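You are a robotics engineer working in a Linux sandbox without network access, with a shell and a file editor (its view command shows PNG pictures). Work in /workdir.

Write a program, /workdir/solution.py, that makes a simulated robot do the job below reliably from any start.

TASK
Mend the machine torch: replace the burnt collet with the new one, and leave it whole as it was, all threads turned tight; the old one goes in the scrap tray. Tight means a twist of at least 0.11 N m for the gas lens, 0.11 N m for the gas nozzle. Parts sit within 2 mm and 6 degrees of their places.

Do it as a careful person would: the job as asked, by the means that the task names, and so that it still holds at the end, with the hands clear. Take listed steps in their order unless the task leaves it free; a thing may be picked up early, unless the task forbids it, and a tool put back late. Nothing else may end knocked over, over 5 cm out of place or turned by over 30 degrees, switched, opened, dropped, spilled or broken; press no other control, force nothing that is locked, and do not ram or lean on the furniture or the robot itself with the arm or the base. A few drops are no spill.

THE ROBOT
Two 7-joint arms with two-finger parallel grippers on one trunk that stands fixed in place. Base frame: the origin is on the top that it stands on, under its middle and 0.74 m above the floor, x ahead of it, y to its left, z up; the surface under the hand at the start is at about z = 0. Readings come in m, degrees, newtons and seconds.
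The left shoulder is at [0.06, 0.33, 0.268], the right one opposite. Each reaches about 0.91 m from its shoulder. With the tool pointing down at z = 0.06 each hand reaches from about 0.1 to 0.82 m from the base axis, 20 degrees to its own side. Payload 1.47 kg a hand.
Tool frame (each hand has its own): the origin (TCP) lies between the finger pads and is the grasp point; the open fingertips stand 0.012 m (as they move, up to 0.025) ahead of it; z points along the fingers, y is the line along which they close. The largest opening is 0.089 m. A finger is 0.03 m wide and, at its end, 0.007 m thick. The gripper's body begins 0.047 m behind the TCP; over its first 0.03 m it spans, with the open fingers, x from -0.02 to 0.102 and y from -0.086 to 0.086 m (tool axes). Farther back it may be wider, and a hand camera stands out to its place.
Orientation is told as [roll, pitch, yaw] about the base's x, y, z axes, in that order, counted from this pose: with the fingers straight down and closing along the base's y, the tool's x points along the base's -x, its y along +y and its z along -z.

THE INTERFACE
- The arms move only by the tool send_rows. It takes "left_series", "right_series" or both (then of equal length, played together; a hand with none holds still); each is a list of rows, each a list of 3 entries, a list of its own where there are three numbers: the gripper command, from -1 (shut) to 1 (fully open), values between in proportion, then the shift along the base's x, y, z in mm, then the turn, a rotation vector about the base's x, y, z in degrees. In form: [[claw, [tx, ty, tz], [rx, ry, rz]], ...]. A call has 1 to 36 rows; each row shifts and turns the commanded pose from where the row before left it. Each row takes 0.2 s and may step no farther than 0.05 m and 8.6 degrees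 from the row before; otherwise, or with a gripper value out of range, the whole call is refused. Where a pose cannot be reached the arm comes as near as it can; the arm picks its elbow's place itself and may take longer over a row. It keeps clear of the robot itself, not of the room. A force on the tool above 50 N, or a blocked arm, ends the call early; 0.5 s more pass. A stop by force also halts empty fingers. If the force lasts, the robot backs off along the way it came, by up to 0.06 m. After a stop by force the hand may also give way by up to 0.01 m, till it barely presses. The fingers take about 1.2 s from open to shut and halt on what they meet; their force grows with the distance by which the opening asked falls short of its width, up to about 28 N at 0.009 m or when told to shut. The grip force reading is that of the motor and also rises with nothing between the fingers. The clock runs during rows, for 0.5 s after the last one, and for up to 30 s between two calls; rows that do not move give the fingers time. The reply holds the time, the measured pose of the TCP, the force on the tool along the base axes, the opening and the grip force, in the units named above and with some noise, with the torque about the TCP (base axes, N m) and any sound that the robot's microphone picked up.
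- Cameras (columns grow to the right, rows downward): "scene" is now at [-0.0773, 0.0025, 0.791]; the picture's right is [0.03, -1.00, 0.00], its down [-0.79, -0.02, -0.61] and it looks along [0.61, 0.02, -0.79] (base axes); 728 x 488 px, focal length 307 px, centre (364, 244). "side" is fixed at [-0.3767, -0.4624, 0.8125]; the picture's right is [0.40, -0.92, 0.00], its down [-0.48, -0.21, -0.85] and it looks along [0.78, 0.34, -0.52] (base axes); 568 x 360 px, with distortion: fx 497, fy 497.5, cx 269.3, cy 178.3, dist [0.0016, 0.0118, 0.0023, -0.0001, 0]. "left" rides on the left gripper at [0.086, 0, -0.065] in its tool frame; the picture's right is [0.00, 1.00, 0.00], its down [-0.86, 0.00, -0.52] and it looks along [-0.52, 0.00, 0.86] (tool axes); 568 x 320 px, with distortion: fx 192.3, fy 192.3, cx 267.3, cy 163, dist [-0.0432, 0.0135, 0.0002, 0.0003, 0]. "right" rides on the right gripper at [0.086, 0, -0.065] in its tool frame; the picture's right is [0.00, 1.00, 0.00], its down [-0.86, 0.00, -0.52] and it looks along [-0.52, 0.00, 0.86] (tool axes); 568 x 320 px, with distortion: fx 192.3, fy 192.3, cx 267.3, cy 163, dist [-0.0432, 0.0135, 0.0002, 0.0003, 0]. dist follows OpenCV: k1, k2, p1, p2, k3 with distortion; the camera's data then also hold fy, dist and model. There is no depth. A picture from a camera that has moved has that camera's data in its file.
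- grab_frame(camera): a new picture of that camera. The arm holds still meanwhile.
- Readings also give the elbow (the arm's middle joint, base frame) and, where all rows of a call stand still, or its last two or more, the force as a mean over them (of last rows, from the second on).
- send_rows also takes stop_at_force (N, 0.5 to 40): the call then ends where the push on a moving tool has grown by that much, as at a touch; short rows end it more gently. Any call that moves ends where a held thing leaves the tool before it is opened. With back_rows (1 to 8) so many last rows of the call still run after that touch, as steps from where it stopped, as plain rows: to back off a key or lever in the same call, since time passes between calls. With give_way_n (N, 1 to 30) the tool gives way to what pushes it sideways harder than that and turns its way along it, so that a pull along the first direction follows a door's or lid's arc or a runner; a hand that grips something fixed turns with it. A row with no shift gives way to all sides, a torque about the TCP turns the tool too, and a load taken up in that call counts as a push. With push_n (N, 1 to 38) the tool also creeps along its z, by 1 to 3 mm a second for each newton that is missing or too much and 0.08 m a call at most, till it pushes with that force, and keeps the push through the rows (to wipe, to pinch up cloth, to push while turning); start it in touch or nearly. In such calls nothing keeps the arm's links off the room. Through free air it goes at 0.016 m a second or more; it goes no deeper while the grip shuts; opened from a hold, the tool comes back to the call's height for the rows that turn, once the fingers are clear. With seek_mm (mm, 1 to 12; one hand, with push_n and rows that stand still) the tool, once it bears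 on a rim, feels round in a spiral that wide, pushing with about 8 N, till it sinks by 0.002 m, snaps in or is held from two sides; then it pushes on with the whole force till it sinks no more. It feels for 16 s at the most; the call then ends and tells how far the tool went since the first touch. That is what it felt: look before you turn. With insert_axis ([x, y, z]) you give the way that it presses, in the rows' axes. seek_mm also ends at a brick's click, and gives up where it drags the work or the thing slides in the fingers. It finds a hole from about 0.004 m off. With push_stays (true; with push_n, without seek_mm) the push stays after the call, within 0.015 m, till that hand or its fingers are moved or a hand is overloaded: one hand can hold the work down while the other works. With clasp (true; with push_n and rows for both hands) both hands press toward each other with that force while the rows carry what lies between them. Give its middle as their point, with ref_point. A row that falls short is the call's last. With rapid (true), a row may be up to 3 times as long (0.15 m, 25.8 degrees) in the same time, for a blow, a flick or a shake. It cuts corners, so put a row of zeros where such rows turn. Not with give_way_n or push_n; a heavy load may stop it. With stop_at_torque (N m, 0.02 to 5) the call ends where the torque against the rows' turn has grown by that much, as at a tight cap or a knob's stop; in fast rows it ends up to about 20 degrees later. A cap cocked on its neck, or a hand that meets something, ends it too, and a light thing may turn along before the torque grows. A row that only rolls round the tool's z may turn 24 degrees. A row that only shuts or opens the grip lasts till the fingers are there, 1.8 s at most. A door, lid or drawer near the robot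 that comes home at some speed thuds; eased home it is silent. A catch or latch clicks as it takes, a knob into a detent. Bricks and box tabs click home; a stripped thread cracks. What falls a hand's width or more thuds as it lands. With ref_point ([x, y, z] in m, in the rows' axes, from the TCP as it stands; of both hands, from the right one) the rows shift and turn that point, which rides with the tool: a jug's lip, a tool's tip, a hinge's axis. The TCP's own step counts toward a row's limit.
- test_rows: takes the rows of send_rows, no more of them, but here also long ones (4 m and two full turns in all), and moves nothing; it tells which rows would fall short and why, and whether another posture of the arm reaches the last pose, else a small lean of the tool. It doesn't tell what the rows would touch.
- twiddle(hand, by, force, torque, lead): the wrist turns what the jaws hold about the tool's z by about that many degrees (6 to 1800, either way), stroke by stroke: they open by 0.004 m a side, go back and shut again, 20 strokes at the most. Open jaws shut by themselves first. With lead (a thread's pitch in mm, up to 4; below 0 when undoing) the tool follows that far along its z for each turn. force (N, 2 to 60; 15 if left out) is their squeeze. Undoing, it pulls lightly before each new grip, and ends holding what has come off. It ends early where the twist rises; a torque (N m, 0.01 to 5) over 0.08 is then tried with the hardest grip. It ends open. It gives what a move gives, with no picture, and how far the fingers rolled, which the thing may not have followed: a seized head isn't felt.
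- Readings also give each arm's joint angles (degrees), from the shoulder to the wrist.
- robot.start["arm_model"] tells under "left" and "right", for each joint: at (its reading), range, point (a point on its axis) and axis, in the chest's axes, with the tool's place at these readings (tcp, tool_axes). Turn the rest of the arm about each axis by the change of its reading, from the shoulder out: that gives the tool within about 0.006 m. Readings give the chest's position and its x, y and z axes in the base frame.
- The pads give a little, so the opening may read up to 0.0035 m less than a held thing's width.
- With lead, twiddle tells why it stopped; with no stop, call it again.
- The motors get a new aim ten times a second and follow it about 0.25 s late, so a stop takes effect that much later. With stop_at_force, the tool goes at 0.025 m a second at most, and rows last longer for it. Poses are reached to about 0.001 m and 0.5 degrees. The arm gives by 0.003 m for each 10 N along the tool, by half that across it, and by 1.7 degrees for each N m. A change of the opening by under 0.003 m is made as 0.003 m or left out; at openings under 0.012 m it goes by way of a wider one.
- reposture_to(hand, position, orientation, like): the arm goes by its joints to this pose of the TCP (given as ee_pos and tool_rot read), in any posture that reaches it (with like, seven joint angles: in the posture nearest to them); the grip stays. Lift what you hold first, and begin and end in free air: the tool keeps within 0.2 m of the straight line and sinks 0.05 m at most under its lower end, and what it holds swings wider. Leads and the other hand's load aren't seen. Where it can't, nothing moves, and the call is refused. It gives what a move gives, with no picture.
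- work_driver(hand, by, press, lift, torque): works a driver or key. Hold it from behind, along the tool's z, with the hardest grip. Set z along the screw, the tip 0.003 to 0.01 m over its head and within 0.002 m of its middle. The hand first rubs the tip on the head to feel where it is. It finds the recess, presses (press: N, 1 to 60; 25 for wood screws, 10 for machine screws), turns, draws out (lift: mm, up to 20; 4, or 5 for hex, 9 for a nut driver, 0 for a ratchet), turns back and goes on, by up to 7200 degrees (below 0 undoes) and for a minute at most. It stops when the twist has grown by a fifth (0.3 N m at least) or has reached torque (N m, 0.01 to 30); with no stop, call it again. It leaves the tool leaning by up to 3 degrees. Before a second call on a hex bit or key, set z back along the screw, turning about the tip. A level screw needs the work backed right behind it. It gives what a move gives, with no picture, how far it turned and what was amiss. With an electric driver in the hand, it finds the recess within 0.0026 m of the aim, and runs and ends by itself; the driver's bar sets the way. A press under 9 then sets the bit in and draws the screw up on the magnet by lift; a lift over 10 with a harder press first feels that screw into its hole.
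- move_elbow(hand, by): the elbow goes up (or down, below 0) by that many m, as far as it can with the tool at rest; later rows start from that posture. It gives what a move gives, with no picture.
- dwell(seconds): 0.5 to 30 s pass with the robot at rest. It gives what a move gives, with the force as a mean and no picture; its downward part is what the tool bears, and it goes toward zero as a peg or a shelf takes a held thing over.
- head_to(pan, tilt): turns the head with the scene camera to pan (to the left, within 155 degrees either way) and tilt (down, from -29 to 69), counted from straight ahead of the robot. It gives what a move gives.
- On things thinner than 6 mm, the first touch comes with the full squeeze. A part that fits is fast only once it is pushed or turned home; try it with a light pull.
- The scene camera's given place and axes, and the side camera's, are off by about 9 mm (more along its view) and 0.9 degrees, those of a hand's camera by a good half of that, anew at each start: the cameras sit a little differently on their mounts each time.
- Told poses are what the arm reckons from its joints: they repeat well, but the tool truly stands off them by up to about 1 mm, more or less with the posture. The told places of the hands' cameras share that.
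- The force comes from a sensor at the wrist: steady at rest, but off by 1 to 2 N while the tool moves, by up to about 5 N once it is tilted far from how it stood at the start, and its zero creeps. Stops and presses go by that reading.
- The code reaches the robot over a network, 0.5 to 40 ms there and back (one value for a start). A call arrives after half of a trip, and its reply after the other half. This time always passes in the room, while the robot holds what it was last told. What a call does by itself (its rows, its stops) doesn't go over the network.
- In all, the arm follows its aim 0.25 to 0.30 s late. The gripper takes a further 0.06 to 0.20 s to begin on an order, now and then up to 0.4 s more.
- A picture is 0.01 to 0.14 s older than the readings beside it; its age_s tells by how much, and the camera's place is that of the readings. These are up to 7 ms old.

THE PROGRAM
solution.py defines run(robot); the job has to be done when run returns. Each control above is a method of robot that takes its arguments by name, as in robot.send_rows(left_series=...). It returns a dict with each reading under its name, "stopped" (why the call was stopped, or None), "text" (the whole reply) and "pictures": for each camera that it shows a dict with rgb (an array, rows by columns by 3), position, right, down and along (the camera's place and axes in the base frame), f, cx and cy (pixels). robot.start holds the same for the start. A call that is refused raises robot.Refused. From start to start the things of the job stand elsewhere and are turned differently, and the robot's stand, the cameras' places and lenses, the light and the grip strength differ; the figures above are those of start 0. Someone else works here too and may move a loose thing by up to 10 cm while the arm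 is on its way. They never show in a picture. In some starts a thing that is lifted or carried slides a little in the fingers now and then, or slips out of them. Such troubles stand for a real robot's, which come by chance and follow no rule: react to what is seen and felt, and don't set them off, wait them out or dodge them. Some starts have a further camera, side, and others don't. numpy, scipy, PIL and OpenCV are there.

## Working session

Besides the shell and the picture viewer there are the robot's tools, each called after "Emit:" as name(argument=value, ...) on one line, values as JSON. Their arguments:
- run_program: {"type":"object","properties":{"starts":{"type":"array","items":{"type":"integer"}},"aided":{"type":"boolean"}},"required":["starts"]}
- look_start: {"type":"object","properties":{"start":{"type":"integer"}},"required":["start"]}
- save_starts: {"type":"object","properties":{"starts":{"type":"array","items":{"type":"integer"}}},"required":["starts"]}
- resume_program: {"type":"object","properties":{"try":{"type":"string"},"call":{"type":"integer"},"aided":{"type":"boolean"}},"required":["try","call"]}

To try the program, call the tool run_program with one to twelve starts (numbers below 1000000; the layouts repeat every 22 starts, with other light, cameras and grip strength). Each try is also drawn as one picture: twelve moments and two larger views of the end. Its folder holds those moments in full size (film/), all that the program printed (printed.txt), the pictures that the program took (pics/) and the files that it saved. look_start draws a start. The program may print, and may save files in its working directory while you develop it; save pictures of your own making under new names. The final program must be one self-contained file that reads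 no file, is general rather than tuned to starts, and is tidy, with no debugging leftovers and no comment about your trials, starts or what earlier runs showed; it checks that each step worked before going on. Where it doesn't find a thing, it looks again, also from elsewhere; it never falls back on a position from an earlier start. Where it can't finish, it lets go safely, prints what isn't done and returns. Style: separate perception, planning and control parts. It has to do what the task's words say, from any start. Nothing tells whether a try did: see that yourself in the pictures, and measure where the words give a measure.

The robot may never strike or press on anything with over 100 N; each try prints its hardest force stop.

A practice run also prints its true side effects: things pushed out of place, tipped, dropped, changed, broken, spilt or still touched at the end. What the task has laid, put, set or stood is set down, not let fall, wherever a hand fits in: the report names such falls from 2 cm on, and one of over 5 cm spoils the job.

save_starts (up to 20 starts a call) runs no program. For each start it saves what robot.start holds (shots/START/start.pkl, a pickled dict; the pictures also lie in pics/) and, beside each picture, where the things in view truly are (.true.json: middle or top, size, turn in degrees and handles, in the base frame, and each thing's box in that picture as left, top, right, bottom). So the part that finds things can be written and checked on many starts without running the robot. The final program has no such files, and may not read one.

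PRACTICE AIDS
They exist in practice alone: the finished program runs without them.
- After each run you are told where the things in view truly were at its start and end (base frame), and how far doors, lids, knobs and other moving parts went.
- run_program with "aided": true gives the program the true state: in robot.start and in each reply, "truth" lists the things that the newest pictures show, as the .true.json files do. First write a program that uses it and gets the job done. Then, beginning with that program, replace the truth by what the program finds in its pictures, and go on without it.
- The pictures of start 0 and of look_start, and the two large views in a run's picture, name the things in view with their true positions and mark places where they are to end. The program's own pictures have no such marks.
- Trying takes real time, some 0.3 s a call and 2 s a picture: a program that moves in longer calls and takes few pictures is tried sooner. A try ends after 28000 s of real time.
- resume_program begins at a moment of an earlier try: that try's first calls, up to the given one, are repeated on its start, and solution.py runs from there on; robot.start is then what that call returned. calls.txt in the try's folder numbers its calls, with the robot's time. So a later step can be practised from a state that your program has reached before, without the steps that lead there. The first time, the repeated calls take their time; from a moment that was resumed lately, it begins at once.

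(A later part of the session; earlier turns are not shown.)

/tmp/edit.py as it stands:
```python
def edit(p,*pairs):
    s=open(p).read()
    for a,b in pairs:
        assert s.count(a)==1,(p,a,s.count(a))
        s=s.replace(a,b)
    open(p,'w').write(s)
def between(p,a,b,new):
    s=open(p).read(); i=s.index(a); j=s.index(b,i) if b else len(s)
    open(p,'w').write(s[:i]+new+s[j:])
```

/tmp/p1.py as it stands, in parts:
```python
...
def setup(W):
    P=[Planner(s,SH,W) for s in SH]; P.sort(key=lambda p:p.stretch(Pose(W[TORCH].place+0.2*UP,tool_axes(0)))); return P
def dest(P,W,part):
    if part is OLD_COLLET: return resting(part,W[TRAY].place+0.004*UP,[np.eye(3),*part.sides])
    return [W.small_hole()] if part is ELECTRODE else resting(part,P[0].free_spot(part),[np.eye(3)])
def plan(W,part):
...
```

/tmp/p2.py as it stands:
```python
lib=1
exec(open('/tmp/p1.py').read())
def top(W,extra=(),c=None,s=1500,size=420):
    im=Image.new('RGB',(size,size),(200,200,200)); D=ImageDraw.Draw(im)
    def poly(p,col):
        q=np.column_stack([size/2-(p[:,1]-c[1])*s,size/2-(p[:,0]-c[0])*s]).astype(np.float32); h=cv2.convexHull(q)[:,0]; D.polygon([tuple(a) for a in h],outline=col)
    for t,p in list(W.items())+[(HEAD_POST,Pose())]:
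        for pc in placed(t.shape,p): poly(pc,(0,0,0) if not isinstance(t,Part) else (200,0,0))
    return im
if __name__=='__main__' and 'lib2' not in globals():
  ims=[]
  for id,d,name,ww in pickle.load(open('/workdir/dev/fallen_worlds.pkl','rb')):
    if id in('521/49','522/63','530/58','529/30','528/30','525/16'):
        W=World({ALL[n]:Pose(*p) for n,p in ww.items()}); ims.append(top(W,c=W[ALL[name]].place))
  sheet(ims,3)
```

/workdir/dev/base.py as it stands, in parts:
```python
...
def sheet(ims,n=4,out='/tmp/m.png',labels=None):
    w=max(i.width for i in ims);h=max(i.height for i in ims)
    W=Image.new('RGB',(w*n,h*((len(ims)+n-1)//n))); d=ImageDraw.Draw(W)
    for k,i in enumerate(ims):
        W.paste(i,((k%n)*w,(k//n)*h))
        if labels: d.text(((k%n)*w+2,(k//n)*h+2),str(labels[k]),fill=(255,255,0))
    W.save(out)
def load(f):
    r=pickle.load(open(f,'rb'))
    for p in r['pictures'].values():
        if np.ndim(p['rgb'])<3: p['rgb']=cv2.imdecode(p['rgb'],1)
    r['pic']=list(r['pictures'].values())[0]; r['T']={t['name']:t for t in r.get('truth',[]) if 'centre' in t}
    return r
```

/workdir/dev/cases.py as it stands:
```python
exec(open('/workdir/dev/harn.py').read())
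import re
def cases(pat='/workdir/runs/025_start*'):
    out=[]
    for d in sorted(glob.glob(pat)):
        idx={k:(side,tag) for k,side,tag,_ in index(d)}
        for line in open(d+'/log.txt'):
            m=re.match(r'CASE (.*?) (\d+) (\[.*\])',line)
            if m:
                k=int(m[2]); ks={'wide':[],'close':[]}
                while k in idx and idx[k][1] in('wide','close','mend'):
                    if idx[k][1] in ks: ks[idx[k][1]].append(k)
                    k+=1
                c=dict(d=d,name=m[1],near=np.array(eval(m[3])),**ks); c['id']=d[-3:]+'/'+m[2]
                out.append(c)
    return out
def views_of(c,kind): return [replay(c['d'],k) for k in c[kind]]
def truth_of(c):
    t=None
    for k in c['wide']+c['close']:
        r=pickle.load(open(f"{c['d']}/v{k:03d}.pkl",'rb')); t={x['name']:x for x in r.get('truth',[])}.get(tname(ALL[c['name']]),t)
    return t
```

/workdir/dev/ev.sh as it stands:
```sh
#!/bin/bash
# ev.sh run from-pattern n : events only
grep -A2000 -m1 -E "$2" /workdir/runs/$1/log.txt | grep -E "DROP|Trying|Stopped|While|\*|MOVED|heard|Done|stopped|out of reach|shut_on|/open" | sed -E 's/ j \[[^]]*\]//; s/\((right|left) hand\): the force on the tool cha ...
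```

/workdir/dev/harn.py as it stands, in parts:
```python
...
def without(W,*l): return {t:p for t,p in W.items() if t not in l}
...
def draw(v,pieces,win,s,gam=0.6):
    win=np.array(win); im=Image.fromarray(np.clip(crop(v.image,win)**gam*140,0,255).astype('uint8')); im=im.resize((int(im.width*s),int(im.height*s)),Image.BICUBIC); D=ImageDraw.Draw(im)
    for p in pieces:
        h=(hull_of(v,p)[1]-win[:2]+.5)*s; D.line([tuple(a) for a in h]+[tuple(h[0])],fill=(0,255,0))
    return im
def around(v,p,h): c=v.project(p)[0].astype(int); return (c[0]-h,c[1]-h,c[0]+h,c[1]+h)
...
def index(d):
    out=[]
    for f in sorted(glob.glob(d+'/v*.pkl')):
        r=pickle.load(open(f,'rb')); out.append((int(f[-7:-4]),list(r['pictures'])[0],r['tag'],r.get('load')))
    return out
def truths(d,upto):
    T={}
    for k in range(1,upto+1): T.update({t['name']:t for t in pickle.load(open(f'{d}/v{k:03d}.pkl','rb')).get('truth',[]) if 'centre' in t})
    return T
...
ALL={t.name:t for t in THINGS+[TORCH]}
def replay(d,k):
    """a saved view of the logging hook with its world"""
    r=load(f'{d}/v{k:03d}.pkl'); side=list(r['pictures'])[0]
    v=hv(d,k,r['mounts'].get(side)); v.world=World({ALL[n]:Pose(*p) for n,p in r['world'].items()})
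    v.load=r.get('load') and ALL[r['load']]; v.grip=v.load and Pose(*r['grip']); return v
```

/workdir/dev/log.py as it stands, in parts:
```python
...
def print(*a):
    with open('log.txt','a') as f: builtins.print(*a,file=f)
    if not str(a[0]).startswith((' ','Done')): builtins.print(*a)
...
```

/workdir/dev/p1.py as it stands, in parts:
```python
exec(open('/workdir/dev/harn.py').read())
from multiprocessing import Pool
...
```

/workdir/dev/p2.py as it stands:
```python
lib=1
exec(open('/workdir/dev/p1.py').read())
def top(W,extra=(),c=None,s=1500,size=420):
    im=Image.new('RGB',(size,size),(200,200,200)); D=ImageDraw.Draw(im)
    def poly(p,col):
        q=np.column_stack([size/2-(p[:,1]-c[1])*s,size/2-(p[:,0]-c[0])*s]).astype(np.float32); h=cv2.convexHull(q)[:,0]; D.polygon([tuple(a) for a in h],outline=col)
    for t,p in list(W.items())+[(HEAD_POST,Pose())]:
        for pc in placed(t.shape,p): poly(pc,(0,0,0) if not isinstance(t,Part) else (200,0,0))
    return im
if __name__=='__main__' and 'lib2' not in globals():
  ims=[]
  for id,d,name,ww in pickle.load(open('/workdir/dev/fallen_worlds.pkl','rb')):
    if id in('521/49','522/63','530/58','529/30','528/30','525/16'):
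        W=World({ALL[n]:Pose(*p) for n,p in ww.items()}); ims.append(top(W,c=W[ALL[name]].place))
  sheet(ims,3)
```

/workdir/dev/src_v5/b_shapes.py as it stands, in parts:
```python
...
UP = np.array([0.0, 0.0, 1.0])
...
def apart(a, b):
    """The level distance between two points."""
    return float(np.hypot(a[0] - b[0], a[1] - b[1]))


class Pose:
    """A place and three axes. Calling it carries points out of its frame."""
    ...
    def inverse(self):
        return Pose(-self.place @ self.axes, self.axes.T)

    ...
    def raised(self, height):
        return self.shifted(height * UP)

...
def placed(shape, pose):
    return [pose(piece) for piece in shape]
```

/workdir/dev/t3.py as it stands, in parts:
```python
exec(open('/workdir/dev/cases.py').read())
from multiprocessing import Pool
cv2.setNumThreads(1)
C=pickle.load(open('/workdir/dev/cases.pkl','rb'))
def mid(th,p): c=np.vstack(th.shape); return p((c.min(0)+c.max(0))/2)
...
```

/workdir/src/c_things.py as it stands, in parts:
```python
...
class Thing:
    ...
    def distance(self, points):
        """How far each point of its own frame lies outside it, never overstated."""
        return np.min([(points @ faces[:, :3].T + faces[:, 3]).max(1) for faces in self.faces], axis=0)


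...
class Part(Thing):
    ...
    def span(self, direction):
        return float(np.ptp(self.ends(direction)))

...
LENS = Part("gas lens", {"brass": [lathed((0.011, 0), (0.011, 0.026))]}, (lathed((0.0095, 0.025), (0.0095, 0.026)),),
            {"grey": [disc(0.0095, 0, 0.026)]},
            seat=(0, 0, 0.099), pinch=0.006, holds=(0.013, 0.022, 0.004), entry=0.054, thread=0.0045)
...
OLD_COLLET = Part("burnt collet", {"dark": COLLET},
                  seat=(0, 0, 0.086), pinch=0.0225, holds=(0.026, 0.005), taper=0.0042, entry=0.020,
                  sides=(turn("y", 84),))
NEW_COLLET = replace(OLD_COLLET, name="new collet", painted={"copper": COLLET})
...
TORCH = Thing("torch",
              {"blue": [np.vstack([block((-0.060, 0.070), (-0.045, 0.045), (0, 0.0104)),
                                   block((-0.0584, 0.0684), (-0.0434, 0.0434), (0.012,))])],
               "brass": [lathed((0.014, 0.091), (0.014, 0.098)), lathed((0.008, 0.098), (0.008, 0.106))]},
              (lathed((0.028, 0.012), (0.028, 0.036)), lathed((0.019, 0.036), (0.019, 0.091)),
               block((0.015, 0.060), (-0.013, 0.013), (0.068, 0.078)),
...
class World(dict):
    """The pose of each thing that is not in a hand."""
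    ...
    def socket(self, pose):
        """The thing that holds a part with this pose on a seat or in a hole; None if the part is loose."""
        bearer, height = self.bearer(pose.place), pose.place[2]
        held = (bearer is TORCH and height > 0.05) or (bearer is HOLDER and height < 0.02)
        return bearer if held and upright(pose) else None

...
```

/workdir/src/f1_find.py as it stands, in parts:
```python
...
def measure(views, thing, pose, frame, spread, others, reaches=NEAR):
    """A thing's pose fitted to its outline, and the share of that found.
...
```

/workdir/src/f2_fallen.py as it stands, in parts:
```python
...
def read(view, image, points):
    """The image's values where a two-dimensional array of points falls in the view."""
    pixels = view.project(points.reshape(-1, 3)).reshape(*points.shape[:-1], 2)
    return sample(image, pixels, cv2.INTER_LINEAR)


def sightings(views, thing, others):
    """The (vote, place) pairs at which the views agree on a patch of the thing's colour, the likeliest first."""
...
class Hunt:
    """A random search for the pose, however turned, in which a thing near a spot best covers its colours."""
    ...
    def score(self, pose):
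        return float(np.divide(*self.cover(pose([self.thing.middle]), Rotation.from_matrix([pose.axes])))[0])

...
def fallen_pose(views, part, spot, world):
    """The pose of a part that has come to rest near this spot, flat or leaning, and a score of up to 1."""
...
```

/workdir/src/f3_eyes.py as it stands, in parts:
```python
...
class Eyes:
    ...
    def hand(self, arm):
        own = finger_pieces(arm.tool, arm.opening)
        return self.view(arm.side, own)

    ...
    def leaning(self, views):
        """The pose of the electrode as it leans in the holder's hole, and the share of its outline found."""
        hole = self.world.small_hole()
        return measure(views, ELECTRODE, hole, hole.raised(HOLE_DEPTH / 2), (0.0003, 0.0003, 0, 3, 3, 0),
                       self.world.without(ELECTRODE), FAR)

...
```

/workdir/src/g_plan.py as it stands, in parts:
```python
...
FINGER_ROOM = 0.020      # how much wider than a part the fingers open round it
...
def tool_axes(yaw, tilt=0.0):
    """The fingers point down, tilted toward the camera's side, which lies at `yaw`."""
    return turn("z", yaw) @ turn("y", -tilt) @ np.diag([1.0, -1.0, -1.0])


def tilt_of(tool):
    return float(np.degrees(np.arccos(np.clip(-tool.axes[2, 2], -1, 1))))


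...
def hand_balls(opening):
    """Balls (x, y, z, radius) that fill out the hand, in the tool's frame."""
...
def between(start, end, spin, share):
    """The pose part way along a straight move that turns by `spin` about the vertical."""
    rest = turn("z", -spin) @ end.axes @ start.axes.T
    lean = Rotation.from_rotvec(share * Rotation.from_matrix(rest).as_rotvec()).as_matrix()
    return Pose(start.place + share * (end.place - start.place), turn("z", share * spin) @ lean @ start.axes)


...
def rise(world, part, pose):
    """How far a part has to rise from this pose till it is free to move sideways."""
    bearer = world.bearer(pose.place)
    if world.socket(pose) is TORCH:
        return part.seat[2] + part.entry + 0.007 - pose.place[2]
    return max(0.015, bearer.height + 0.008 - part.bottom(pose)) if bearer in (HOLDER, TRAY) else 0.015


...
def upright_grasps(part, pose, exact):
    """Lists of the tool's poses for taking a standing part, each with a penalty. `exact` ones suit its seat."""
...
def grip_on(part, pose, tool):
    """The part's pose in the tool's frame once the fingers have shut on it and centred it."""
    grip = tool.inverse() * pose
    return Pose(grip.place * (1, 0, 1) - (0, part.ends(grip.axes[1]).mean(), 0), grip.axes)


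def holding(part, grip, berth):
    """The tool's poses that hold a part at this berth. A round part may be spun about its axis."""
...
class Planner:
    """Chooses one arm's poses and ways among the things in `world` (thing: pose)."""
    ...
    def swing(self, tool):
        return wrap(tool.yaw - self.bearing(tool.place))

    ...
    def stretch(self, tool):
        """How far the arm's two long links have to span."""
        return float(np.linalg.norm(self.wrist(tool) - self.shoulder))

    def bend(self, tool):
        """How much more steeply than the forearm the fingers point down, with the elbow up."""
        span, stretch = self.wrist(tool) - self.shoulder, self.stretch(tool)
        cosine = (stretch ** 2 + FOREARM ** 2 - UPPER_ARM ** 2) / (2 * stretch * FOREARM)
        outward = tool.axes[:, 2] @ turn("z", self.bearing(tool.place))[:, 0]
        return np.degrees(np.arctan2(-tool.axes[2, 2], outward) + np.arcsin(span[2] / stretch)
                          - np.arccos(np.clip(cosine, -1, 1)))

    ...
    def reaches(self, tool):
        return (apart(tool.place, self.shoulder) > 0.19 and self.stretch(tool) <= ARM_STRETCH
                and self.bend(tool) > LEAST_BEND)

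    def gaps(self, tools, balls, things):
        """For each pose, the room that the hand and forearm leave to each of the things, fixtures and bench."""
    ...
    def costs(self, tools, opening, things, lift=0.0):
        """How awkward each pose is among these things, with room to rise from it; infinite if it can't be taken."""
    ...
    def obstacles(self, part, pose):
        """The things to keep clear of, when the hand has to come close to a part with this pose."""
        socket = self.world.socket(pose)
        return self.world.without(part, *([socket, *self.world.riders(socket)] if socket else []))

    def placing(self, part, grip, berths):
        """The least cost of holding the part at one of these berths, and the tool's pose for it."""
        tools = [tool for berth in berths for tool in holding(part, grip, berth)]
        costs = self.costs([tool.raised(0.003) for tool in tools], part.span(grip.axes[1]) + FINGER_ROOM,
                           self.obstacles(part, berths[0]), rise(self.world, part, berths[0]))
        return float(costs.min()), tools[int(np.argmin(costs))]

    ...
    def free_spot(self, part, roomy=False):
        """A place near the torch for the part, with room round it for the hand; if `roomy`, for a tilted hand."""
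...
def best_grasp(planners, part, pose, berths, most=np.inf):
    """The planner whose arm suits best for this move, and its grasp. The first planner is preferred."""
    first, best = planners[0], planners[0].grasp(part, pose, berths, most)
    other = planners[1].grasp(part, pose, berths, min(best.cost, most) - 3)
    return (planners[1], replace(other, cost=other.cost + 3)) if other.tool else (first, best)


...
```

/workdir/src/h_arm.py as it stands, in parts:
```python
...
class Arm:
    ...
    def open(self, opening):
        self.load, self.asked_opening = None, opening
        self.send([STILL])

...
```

View /tmp/m.png

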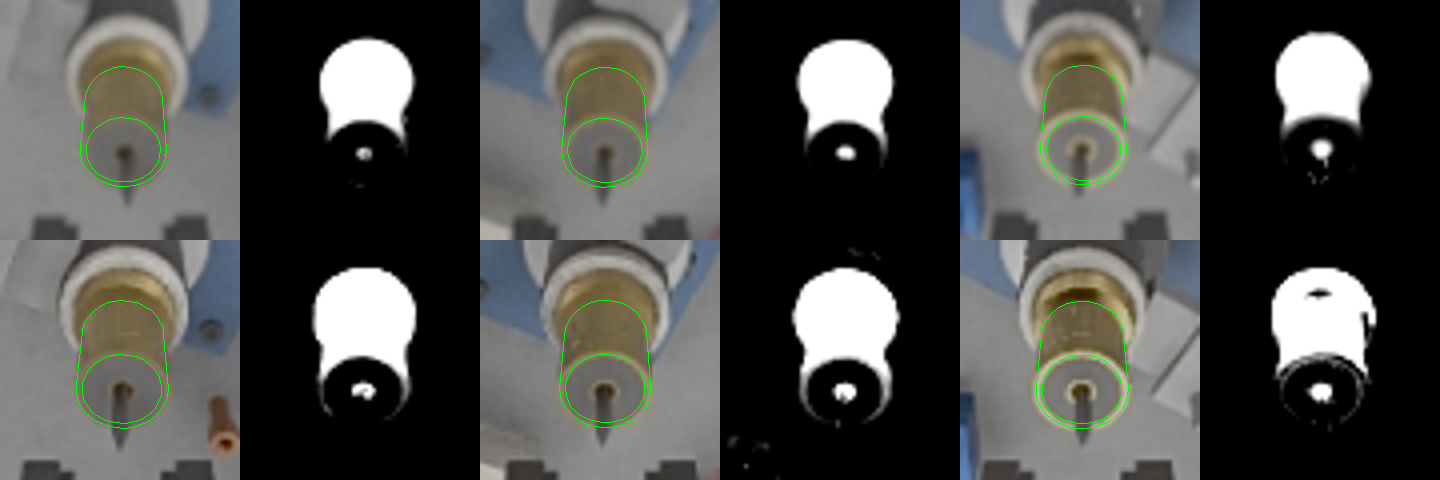

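```bash
cd /workdir && grep -A60 -m1 "left the fingers" runs/028_start603/log.txt | grep -E "^   v|\*" | cut -c1-150; cat > /tmp/a.py <<'EOF'
exec(open('/workdir/dev/harn.py').read())
ims=[];lab=[]
d='runs/028_start603'
ks=[k for k,s,t,l in index(d) if t=='look_at'][:6]; print(ks)
W=replay(d,ks[-1]+1).world
for kk in (ks[:3],ks[3:]):
    vs=[replay(d,k) for k in kk]; others=vs[0].world.without(OLD_COLLET)
    print([(round(float(v),2),p) for v,p in sightings(vs,OLD_COLLET,others)[:6]])
    for v in vs:
        w=around(v,np.array([0.39,-0.22,0.0]),70); ims.append(draw(v,placed(OLD_COLLET.shape,W[OLD_COLLET]),w,3))
h=Hunt(vs,OLD_COLLET,W[OLD_COLLET].place,others); print(h.score(W[OLD_COLLET]))
sheet(ims,3)
EOF
python3 /tmp/a.py
```

```text
   v022 right look_at
   v023 right look_at
   v024 right look_at
   v025 right look_at
   v026 right look_at
   v027 right look_at
   * find_part True burnt collet at [ 0.4057 -0.1678  0.0042] yaw -129.5 lean 84.0 ERR [ 2.9 89.4  0.8] tyaw -122.0 ttilt 85 cpu 14.1
   v028 right approach
   * MISSES burnt collet at [ 0.4057 -0.1678  0.0042] yaw -129.5 lean 84.0 ERR [ 2.9 89.4  0.8] tyaw -122.0 ttilt 85
   v029 right look_at
   v030 right look_at
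   v031 right look_at
   v032 right look_at
   v033 right look_at
   v034 right look_at
   * find_part True burnt collet at [ 0.3797 -0.1936  0.0042] yaw 46.8 lean 84.0 ERR [-2.7 86.6  0.8] tyaw -122.0 ttilt 85 cpu 11.3
   v035 right approach
   * MISSES burnt collet at [ 0.3797 -0.1936  0.0042] yaw 46.8 lean 84.0 ERR [-2.7 86.6  0.8] tyaw -122.0 ttilt 85
   v036 right look_at
   v037 right look_at
   v038 right look_at
   v039 right look_at
   v040 right look_at
   v041 right look_at
   * find_part True burnt collet at [ 0.3851 -0.1918  0.0038] yaw 115.7 lean 74.8 ERR [ 2.5 87.9  2.9] tyaw -122.0 ttilt 85 cpu 11.1
   v042 right approach
   * MISSES burnt collet at [ 0.3851 -0.1918  0.0038] yaw 115.7 lean 74.8 ERR [ 2.5 87.9  2.9] tyaw -122.0 ttilt 85
[22, 23, 24, 25, 26, 27]
[(0.46, array([ 0.402 , -0.2753,  0.0046])), (0.46, array([ 0.1869, -0.8143,  0.0574])), (0.45, array([-0.133 ,  0.0405,  0.1025])), (0.23, array([-0.0312, -0.8089,  0.032 ])), (0.19, array([ 0.3788, -0.2193,  0.0442])), (0.15, array([ 0.2274, -0.9721,  0.0326]))]
[(0.96, array([ 0.3922, -0.1863,  0.0069])), (0.57, array([ 0.4006, -0.2745,  0.0058])), (0.43, array([ 0.3841, -0.2633,  0.0039])), (0.42, array([-0.0708,  0.0747,  0.0119])), (0.33, array([ 0.5688, -0.0128,  0.0347])), (0.3, array([ 0.3474, -0.3611,  0.0135]))]
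0.799476615618551
```

View /tmp/m.png

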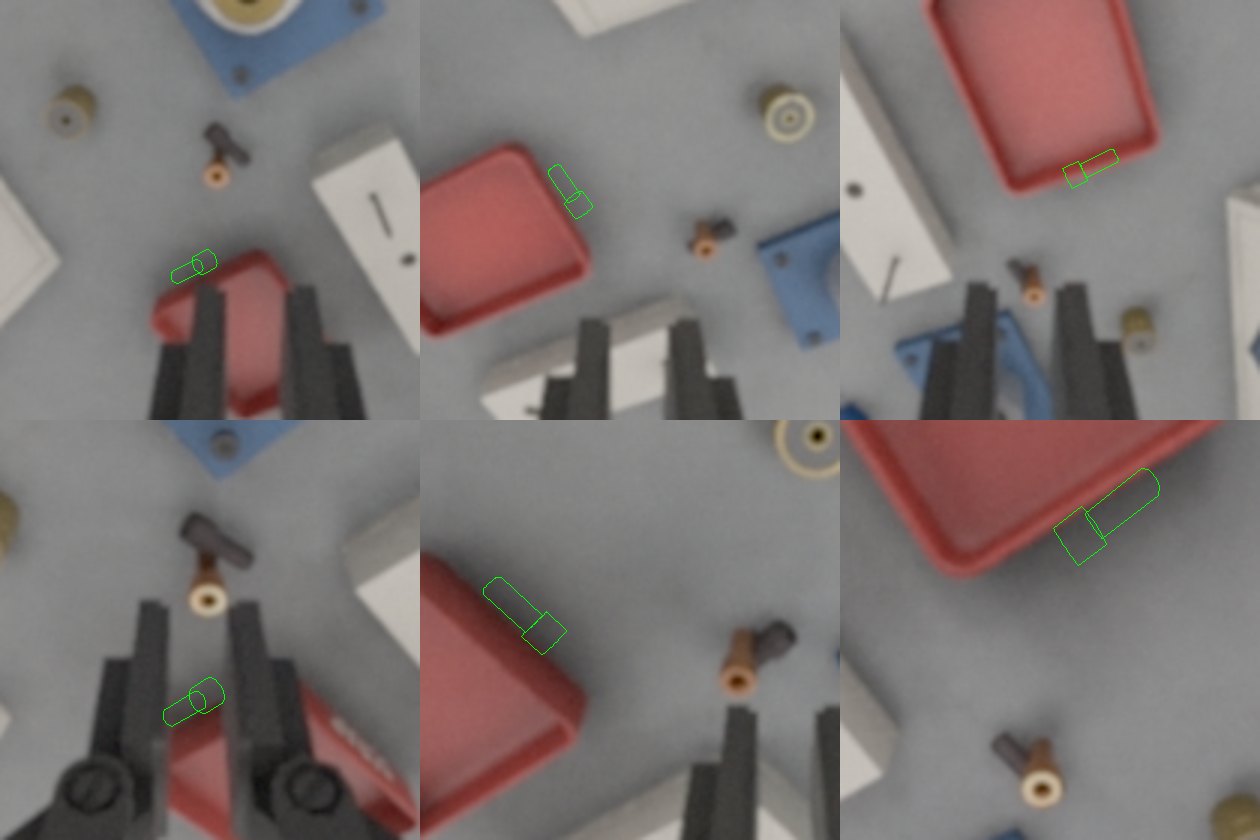

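```bash
cd /workdir && cat > /tmp/a.py <<'EOF'
exec(open('/workdir/dev/cases.py').read())
from multiprocessing import Pool
cv2.setNumThreads(1)
C={c['id']+c['name']:c for c in pickle.load(open('/workdir/dev/cases.pkl','rb'))}
def share_of(vs,part,W):
    o=W.without(part); p=W[part]
    return measure(vs,part,p,p,(1e-4,1e-4,0,0,0,0),o,(1.5,))[1],Hunt(vs,part,p(part.middle),o).score(p)
for id,d,name,ww in sorted(pickle.load(open('/workdir/dev/fallen_worlds.pkl','rb')),key=lambda w:w[2]):
    if name=='electrode' or id+name not in C: continue
    W=World({ALL[n]:Pose(*p) for n,p in ww.items()}); part=ALL[name]
    if W.socket(W[part]): continue
    print(id,name,np.round(share_of(views_of(C[id+name],'close'),part,W),2),end=' | ')
print()
d='runs/028_start603'
for k in (28,35,42,49,56):
    W=replay(d,k).world; print(np.round(share_of([replay(d,j) for j in (k-3,k-2,k-1)],OLD_COLLET,W),2))
vs=[replay(d,k) for k in (25,26,27)]
p,s=fallen_pose(vs,OLD_COLLET,np.array([0.4006,-0.2745,0.0058]),W); W[OLD_COLLET]=p; print(p(OLD_COLLET.middle),s,share_of(vs,OLD_COLLET,W))
EOF
OMP_NUM_THREADS=1 python3 /tmp/a.py; grep -c . /tmp/p4.txt; grep NONE /tmp/p4.txt | cut -c1-200
```

```text
520/51 burnt collet [0.95 0.71] | 521/49 burnt collet [0.91 0.36] | 522/51 burnt collet [0.48 0.34] | 524/44 burnt collet [0.86 0.43] | 525/44 burnt collet [0.98 0.86] | 526/44 burnt collet [0.6  0.73] | 527/51 burnt collet [0.81 0.34] | 528/44 burnt collet [0.84 0.56] | 529/44 burnt collet [0.76 0.48] | 530/51 burnt collet [0.95 0.51] | 533/37 burnt collet [0.96 0.77] | 521/23 gas lens [0.59 0.5 ] | 522/30 gas lens [0.67 0.68] | 524/23 gas lens [0.65 0.79] | 525/23 gas lens [0.81 0.79] | 526/23 gas lens [0.48 0.39] | 527/30 gas lens [0.74 0.83] | 528/30 gas lens [0.76 0.8 ] | 529/23 gas lens [0.75 0.78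] | 530/30 gas lens [0.78 0.79] | 533/23 gas lens [0.65 0.75] | 520/16 gas nozzle [0.9 0.9] | 521/16 gas nozzle [0.93 0.94] | 522/23 gas nozzle [0.68 0.91] | 523/23 gas nozzle [0.9  0.92] | 524/16 gas nozzle [0.93 0.66] | 525/16 gas nozzle [0.92 0.8 ] | 526/16 gas nozzle [0.68 0.82] | 527/23 gas nozzle [0.96 0.85] | 528/16 gas nozzle [0.86 0.8 ] | 529/16 gas nozzle [0.86 0.93] | 530/16 gas nozzle [0.91 0.87] | 533/16 gas nozzle [0.9  0.84] | 521/56 new collet [0.93 0.82] | 522/63 new collet [0.76 0.78] | 523/46 new collet [0.84 0.88] | 524/51 new collet [0.92 0.8 ] | 525/52 new collet [0.92 0.88] | 526/51 new collet [0.75 0.84] | 527/58 new collet [0.92 0.77] | 528/51 new collet [0.81 0.8 ] | 529/51 new collet [0.89 0.68] | 530/58 new collet [0.78 0.64] | 533/44 new collet [0.96 0.79] | 520/9 wire guide [0.81 0.54] | 521/9 wire guide [0.68 0.61] | 522/16 wire guide [0.75 0.48] | 523/9 wire guide [0.71 0.45] | 524/9 wire guide [0.87 0.55] | 525/9 wire guide [0.5  0.23] | 526/9 wire guide [0.58 0.49] | 527/16 wire guide [0.83 0.46] | 528/9 wire guide [0.75 0.39] | 529/9 wire guide [0.63 0.41] | 530/9 wire guide [0.85 0.55] | 533/9 wire guide [0.63 0.3 ] | 
[0.1 0.8]
[0.11 0.83]
[0.21 0.89]
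[0.08 0.92]
[0.11 0.94]
[ 0.3942 -0.2703  0.0061] 0.39169098187430784 (np.float64(0.8851351351351351), 0.3969088757898156)
252
19 1/6 electrode [ 0.6635 -0.1274  0.014 ] lean 90 in None NONE 15.6s
20 1/6 electrode [ 0.699  -0.1286  0.002 ] lean 90 in None NONE 18.0s
59 4/9 wire guide [ 0.6314 -0.1474  0.    ] lean 0 in None NONE 2.3s
67 5/6 electrode [ 0.281  -0.0941  0.002 ] lean 90 in None NONE 49.3s
90 7/5 new collet [ 0.6348 -0.0787  0.0162] lean 84 in torch NONE 22.5s
107 8/9 wire guide [ 0.7679 -0.0657  0.    ] lean 0 in None NONE 5.3s
108 9/0 wire guide [ 0.4722 -0.3477  0.    ] lean 0 in None NONE 2.6s
114 9/5 new collet [ 0.346  -0.3639  0.0162] lean 84 in torch NONE 37.3s
139 11/6 electrode [0.4838 0.0102 0.002 ] lean 90 in None NONE 31.9s
150 12/5 new collet [ 0.6097 -0.0446  0.0162] lean 84 in torch NONE 18.2s
152 12/6 electrode [ 0.5687 -0.1379  0.002 ] lean 90 in None NONE 20.5s
160 13/3 electrode [ 0.5364 -0.0079  0.002 ] lean 90 in None NONE 35.7s
162 13/5 new collet [ 0.5955 -0.0591  0.0162] lean 84 in torch NONE 13.2s
164 13/6 electrode [0.5336 0.0318 0.002 ] lean 90 in None NONE 25.7s
168 14/0 wire guide [ 0.0788 -0.1645  0.    ] lean 0 in None NONE 0.9s
187 16/6 electrode [0.4517 0.0629 0.006 ] lean 90 in scrap tray NONE 42.2s
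199 17/6 electrode [0.5404 0.2924 0.014 ] lean 90 in torch NONE 15.9s
235 20/6 electrode [0.3912 0.0818 0.006 ] lean 90 in scrap tray NONE 52.5s
248 21/6 electrode [ 0.434  -0.0637  0.002 ] lean 90 in None NONE 26.5s
```

```bash
cd /workdir && cat > /tmp/a.py <<'EOF'
lib2=1
exec(open('/workdir/dev/p2.py').read())
d='runs/028_start602'
W=replay(d,28).world; P=setup(W)
for t,p in W.items(): print(t.name,p.place,round(p.yaw))
print([p.free_spot(LENS) for p in P])
b=dest(P,W,LENS)
pose=W[LENS]
for pen,tools in upright_grasps(LENS,pose,True):
    print(np.round(P[0].costs(tools,0.042,P[0].obstacles(LENS,pose),rise(W,LENS,pose)),1))
    print([round(P[0].stretch(t.raised(rise(W,LENS,pose))),3) for t in tools[:2]])
    print(P[0].placing(LENS,grip_on(LENS,pose,tools[0]),b)[0])
    ts=holding(LENS,grip_on(LENS,pose,tools[0]),b[0]); print([(round(P[0].swing(t)),round(P[0].bend(t)),P[0].reaches(t)) for t in ts[:24:4]])
sheet([top(W,c=W[TORCH].place-(0.1,0.05,0),s=900,size=600)],1)
EOF
python3 /tmp/a.py
```

```text
torch [ 0.6501 -0.0259  0.    ] -2
burnt collet [ 0.6501 -0.0259  0.086 ] -2
electrode [ 0.6501 -0.0259  0.085 ] -2
gas lens [ 0.6501 -0.0259  0.099 ] -2
leaflet [0.7746 0.198  0.    ] 16
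scrap tray [ 0.4433  0.1052 -0.    ] -1
spares holder [ 0.4603 -0.0142  0.    ] -2
slotted block [ 0.445  -0.1674 -0.    ] 8
new collet [ 0.5283 -0.0816  0.    ] 0
wire guide [ 0.6459 -0.144   0.    ] 90
gas nozzle [ 0.5446 -0.1619  0.    ] 15
[array([0.5534, 0.058 , 0.    ]), array([0.5534, 0.058 , 0.    ])]
[0.  0.  0.  0.  0.  0.1 0.1 0.2 0.3 0.4 inf inf inf inf inf inf inf inf inf 0.4 0.3 0.2 0.1 0.1]
[0.612, 0.612]
inf
[(-38, 62, np.True_), (22, 62, np.True_), (82, 62, np.True_), (142, 62, np.True_), (-158, 62, np.True_), (-98, 62, np.True_)]
```

```bash
cd /workdir && cat >> /tmp/a.py <<'EOF'
th=P[0].obstacles(LENS,b[0]); print([t.name for t in th])
print(np.round(1000*P[0].gaps([t.raised(0.003) for t in ts[::3]],hand_balls(0.042),th)))
print(replay(d,28).r['T'].get('leaflet'), truths(d,7).get('leaflet'))
EOF
python3 /tmp/a.py | tail -11
```

```text
[(-38, 62, np.True_), (22, 62, np.True_), (82, 62, np.True_), (142, 62, np.True_), (-158, 62, np.True_), (-98, 62, np.True_)]
['torch', 'burnt collet', 'electrode', 'leaflet', 'scrap tray', 'spares holder', 'slotted block', 'new collet', 'wire guide', 'gas nozzle']
[[ 24.  54.  58. -14.  33.  13. 125.  73. 115. 147. 241. 336. 190.  10.]
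 [ 17.  59.  62. -27.  17.  22. 132.  85. 105. 162. 241. 336. 190.  10.]
 [ 21.  67.  72.  -9.  14.  32. 140.  87. 120. 179. 241. 336. 190.  10.]
 [ 41.  74.  77. -26.  18.  16. 136.  80. 125. 160. 241. 336. 190.  10.]
 [ 24.  69.  71. -14.  33.  13. 125.  73. 115. 147. 241. 336. 190.  10.]
 [ 17.  59.  62.  -2.  17.  22. 112.  56. 105. 138. 241. 336. 190.  10.]
 [ 21.  66.  69.  -9.  14.  32.  79.  46.  80. 108. 241. 336. 190.  10.]
 [ -0.  12.  15. -26.  18.  16. 133.  80.  83. 144. 241. 336. 190.  10.]]
{'name': 'leaflet', 'centre': [0.773, 0.198, 0.133], 'size': [0.42, 0.193, 0.265], 'yaw': 16.0, 'tilt': 0, 'foot_top_z': [0.0, 0.265]} {'name': 'leaflet', 'centre': [0.773, 0.198, 0.133], 'size': [0.42, 0.193, 0.265], 'yaw': 16.0, 'tilt': 0, 'foot_top_z': [0.0, 0.265]}
```

View /tmp/m.png

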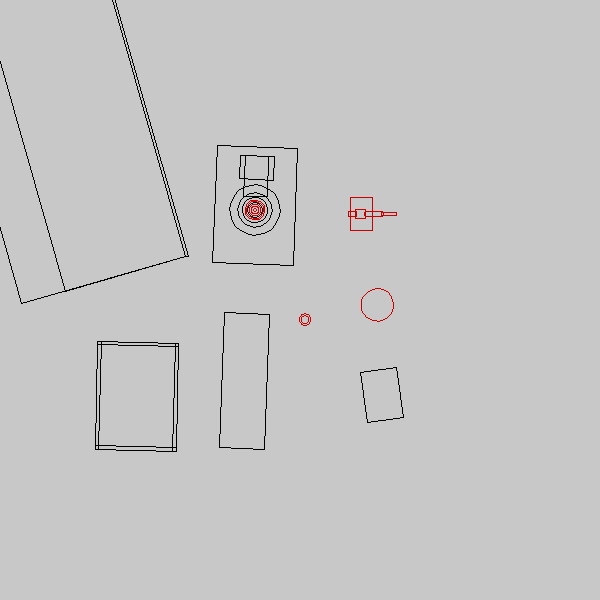

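```bash
cd /workdir && python3 - <<'EOF'
exec(open('dev/edit.py').read())
between('src/g_plan.py','    def free_spot(','def best_grasp','''    def free_spot(self, part, roomy=False):
        """A place near the torch for the part, with room round it for the hand; if `roomy`, for a tilted hand."""
        torch, (wanted, stretch) = self.world[TORCH], (0.14, 0.52) if roomy else (0.09, 0.59)
        spots = torch([(x, y, 0) for x in np.linspace(-0.4, 0.4, 41) for y in np.linspace(-0.22, 0.22, 23)])
        room = np.min([thing.distance(pose.inverse()(spots + height * UP)) - girth
                       for thing, pose in [*self.world.items(), *self.fixtures] if thing is not part
                       for height, girth in ((0.005, 0.0), (0.12, 0.04))], axis=0)
        scores = [min(gap, wanted) - 0.1 * apart(spot, torch.place)
                  - 2 * max(self.stretch(Pose(spot + 0.15 * UP, tool_axes(0))) - stretch, 0)
                  - max(0.28 - apart(spot, self.shoulder), 0) - max(0.2 - apart(spot, (0, 0)), 0)
                  for spot, gap in zip(spots, room)]
        return spots[int(np.argmax(scores))]


''')
EOF
dev/ev.sh 027_start510 "DROP new collet" 14; dev/ev.sh 027_start505 "DROP burnt" 14; grep -n "v0" runs/027_start510/log.txt | tail -12
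```

```text
DROP new collet [0.6129 0.0355 0.0926]
      r go 3 t 680.1 p [0.6226, 0.0075, 0.1732] r [0.1, 0.3, -161.5] F [0.0, -0.2, 0.5] w 0.0245 heard: thud
Trying again, since the new collet has left the fingers.
      r free_hand/open 1 t 682.4 p [0.6223, 0.0079, 0.1717] r [0.1, 0.1, -161.5] F [-0.2, -0.1, -0.6] w 0.012 
   * find_part True new collet at [0.6195 0.0363 0.0042] yaw 13.5 lean 84.0 ERR [-0.5 -0.1  0.8] tyaw -72.0 ttilt 85
      r approach/open 1 t 724.0 p [0.6262, 0.0554, 0.1152] r [0.1, -0.1, -52.2] F [0.1, 0.1, -0.5] w 0.0328 
      r pick/shut_on 1 t 733.2 p [0.6446, 0.0421, 0.0252] r [0.1, 0.1, -166.2] F [0.2, 0.3, 0.1] w 0.012 
      r feel 11 t 745.5 p [0.2536, -0.1335, 0.0262] r [-0.1, 0.2, 133.7] F [0.1, 0.1, 0.3] w 0.012 stopped in row 6 TOUCH
      r put/open 1 t 746.8 p [0.2535, -0.1335, 0.0262] r [-0.1, 0.2, 133.7] F [0.0, 0.2, -0.2] w 0.0325 
   * find_part True new collet at [ 0.236  -0.1147  0.0042] yaw -46.3 lean 84.0 ERR [-0.3 -0.8  0.8] tyaw -133.0 ttilt 85
   * calibrate True torch at [ 0.6501 -0.0733  0.    ] yaw 1.4 lean 0.0 ERR [0.1 1.7]
      l approach/open 1 t 809.5 p [0.6119, -0.0493, 0.2298] r [0.2, 0.0, -109.5] F [-0.1, -0.2, 0.2] w 0.0328 
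      l feel 6 t 818.9 p [0.2563, -0.136, 0.0288] r [0.0, -35.1, 133.9] F [-0.4, 0.0, 1.4] w 0.0328 stopped in row 6 TOUCH
      l pick/shut_on 1 t 820.2 p [0.2563, -0.1362, 0.0292] r [0.0, -35.0, 133.9] F [-0.4, -1.1, 1.6] w 0.012 
DROP burnt collet [0.412  0.085  0.1147]
      r go 3 t 288.6 p [0.3879, 0.0991, 0.128] r [-0.2, 0.0, -90.4] F [0.4, -0.1, 0.2] w 0.0245 heard: thud
Trying again, since the burnt collet has left the fingers.
      r free_hand/open 1 t 290.9 p [0.3878, 0.099, 0.1289] r [-0.1, 0.0, -90.4] F [0.3, -0.1, 0.4] w 0.0121 
   * find_part True burnt collet at [0.4038 0.0886 0.035 ] yaw 84.6 lean 180.0 ERR [ 0.8  0.6 -0.5] tyaw 98.0 ttilt 0
      r approach/open 1 t 350.9 p [0.3885, 0.0989, 0.1378] r [0.3, 0.0, -34.6] F [0.5, -0.2, 0.2] w 0.0328 
   * MISSES gas lens at [ 0.6809 -0.1448  0.    ] yaw -15.0 lean 0.0 ERR [ 0.9  0.2 -0. ] tyaw -11.0 ttilt 0
   * find_loose False gas lens at [ 0.6809 -0.1448  0.    ] yaw -15.0 lean 0.0 ERR [ 0.9  0.2 -0. ] tyaw -11.0 ttilt 0
      r pick/shut_on 1 t 359.7 p [0.3956, 0.1071, 0.0389] r [0.2, -35.2, -66.2] F [0.5, -0.3, 0.8] w 0.0124 
Trying again, since the burnt collet can't be put down from this grasp.
      r feel 10 t 372.5 p [0.5334, -0.1864, 0.0263] r [-0.2, 61.1, -60.2] F [1.1, -0.2, -0.4] w 0.0124 stopped in row 5 TOUCH
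      r put/open 1 t 373.6 p [0.5334, -0.1864, 0.0263] r [-0.2, 61.1, -60.2] F [1.0, -0.4, -0.7] w 0.0325 
   * find_part True burnt collet at [ 0.5141 -0.1544  0.0042] yaw -58.7 lean 84.0 ERR [ 0.1 -0.5  0.8] tyaw 44.0 ttilt 85
      r approach/open 1 t 423.5 p [0.5164, -0.154, 0.1154] r [-0.1, 0.1, -66.0] F [0.4, -0.4, 0.3] w 0.0325 
389:   v078 right look_at
391:   v079 right look_at
393:   v080 right look_at
395:   v081 right look_at
397:   v082 right look_at
399:   v083 right look_at
403:   v084 left use
405:   v085 left use
407:   v086 left use
409:   v087 left use
411:   v088 left use
415:   v089 left approach
```

```bash
cd /workdir && cat > /tmp/a.py <<'EOF'
lib2=1
exec(open('/workdir/dev/p2.py').read())
d='runs/027_start510'
W=replay(d,89).world; P=setup(W); part=NEW_COLLET
src=open('/workdir/dev/src_v5/g_plan.py').read(); i=src.index('    def free_spot'); j=src.index('def best_grasp'); import textwrap
exec(textwrap.dedent(src[i:j])); new=Planner.free_spot; Planner.free_spot=free_spot
b=dest(P,W,part); print(b[0].place)
pl,g=best_grasp(P,part,W[part],b); print(pl.side,g.cost,tilt_of(g.tool))
grip=grip_on(part,W[part],g.tool)
ts=holding(part,grip,b[0]); th=pl.obstacles(part,b[0])
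c=pl.costs([t.raised(0.003) for t in ts],part.span(grip.axes[1])+FINGER_ROOM,th,rise(W,part,b[0])); print(np.round(c))
k=np.argmin(c); t=ts[k]; print(tilt_of(t),pl.swing(t),pl.bend(t),pl.stretch(t),np.round(1000*pl.gaps([t.raised(0.003)],hand_balls(0.033),th)))
W2=World(W.without(part)); P2=setup(W2); print(dest(P2,W2,part)[0].place)
Planner.free_spot=new; print(dest(P,W,part)[0].place,plan(World(W),part))
EOF
python3 /tmp/a.py; tail -32 runs/027_start510/log.txt | cut -c1-200 | head -12
```

```text
[0.6077 0.0256 0.    ]
   v087 left use
      l go/follow/send2 12 t 807.1 p [0.6119, -0.0493, 0.23] e [-0.5  0.7  0. ] r [0.2, 0.0, -109.4] F [-0.1, -0.2, 0.2] Tz -0.01 w 0.0887 j [46, 46, -24, 51, 17, 84, 97] 
   v088 left use
   * calibrate True torch at [ 0.6501 -0.0733  0.    ] yaw 1.4 lean 0.0 ERR [0.1 1.7] cpu 0.7
      l approach/open/send2 1 t 809.5 p [0.6119, -0.0493, 0.2298] e [-0.5  0.7 -0.2] r [0.2, 0.0, -109.5] F [-0.1, -0.2, 0.2] Tz -0.01 w 0.0328 j [46, 46, -24, 51, 17, 84, 97] 
      l go/follow/send2 28 t 815.7 p [0.2561, -0.1359, 0.1092] e [-0.7  0.5 -0.3] r [-0.1, -35.0, 134.0] F [-0.2, -0.2, 0.3] Tz -0.01 w 0.0328 j [62, 43, 0, 75, 9, 95, 14] 
   v089 left approach
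      l go/follow/send2 4 t 817.1 p [0.2562, -0.1364, 0.0491] e [-0.6  0.  -0.2] r [-0.1, -35.1, 133.9] F [-0.2, -0.5, 0.2] Tz -0.04 w 0.0328 j [62, 47, 0, 77, 9, 89, 13] 
      l feel/follow/send2 6 t 818.9 p [0.2563, -0.136, 0.0288] e [-0.5  0.4 -0. ] r [0.0, -35.1, 133.9] F [-0.4, 0.0, 1.4] Tz -0.03 w 0.0328 j [62, 49, 0, 77, 9, 86, 13] stopped in row 6 (left hand): 
      l pick/shut_on/send2 1 t 820.2 p [0.2563, -0.1362, 0.0292] e [-0.5  0.2  0.4] r [0.0, -35.0, 133.9] F [-0.4, -1.1, 1.6] Tz -0.02 w 0.012 j [62, 49, 0, 77, 9, 86, 13] 
      l feel/follow/send2 4 t 821.6 p [0.2561, -0.1363, 0.0435] e [-0.7  0.1 -0.3] r [0.0, -35.0, 133.9] F [-0.2, -0.3, 0.0] Tz -0.02 w 0.012 j [62, 48, 0, 77, 8, 88, 13] 
      l go/follow/send2 2 t 822.5 p [0.2565, -0.1358, 0.0619] e [-0.3  0.6  0.1] r [0.0, -35.1, 133.9] F [-0.3, -0.2, 0.1] Tz -0.01 w 0.012 j [62, 46, 0, 77, 8, 90, 14] Traceback (most recent call last):
  File "/tmp/a.py", line 8, in <module>
    pl,g=best_grasp(P,part,W[part],b); print(pl.side,g.cost,tilt_of(g.tool))
                                                            ~~~~~~~^^^^^^^^
  File "solution", line 1114, in tilt_of
AttributeError: 'NoneType' object has no attribute 'axes'
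```

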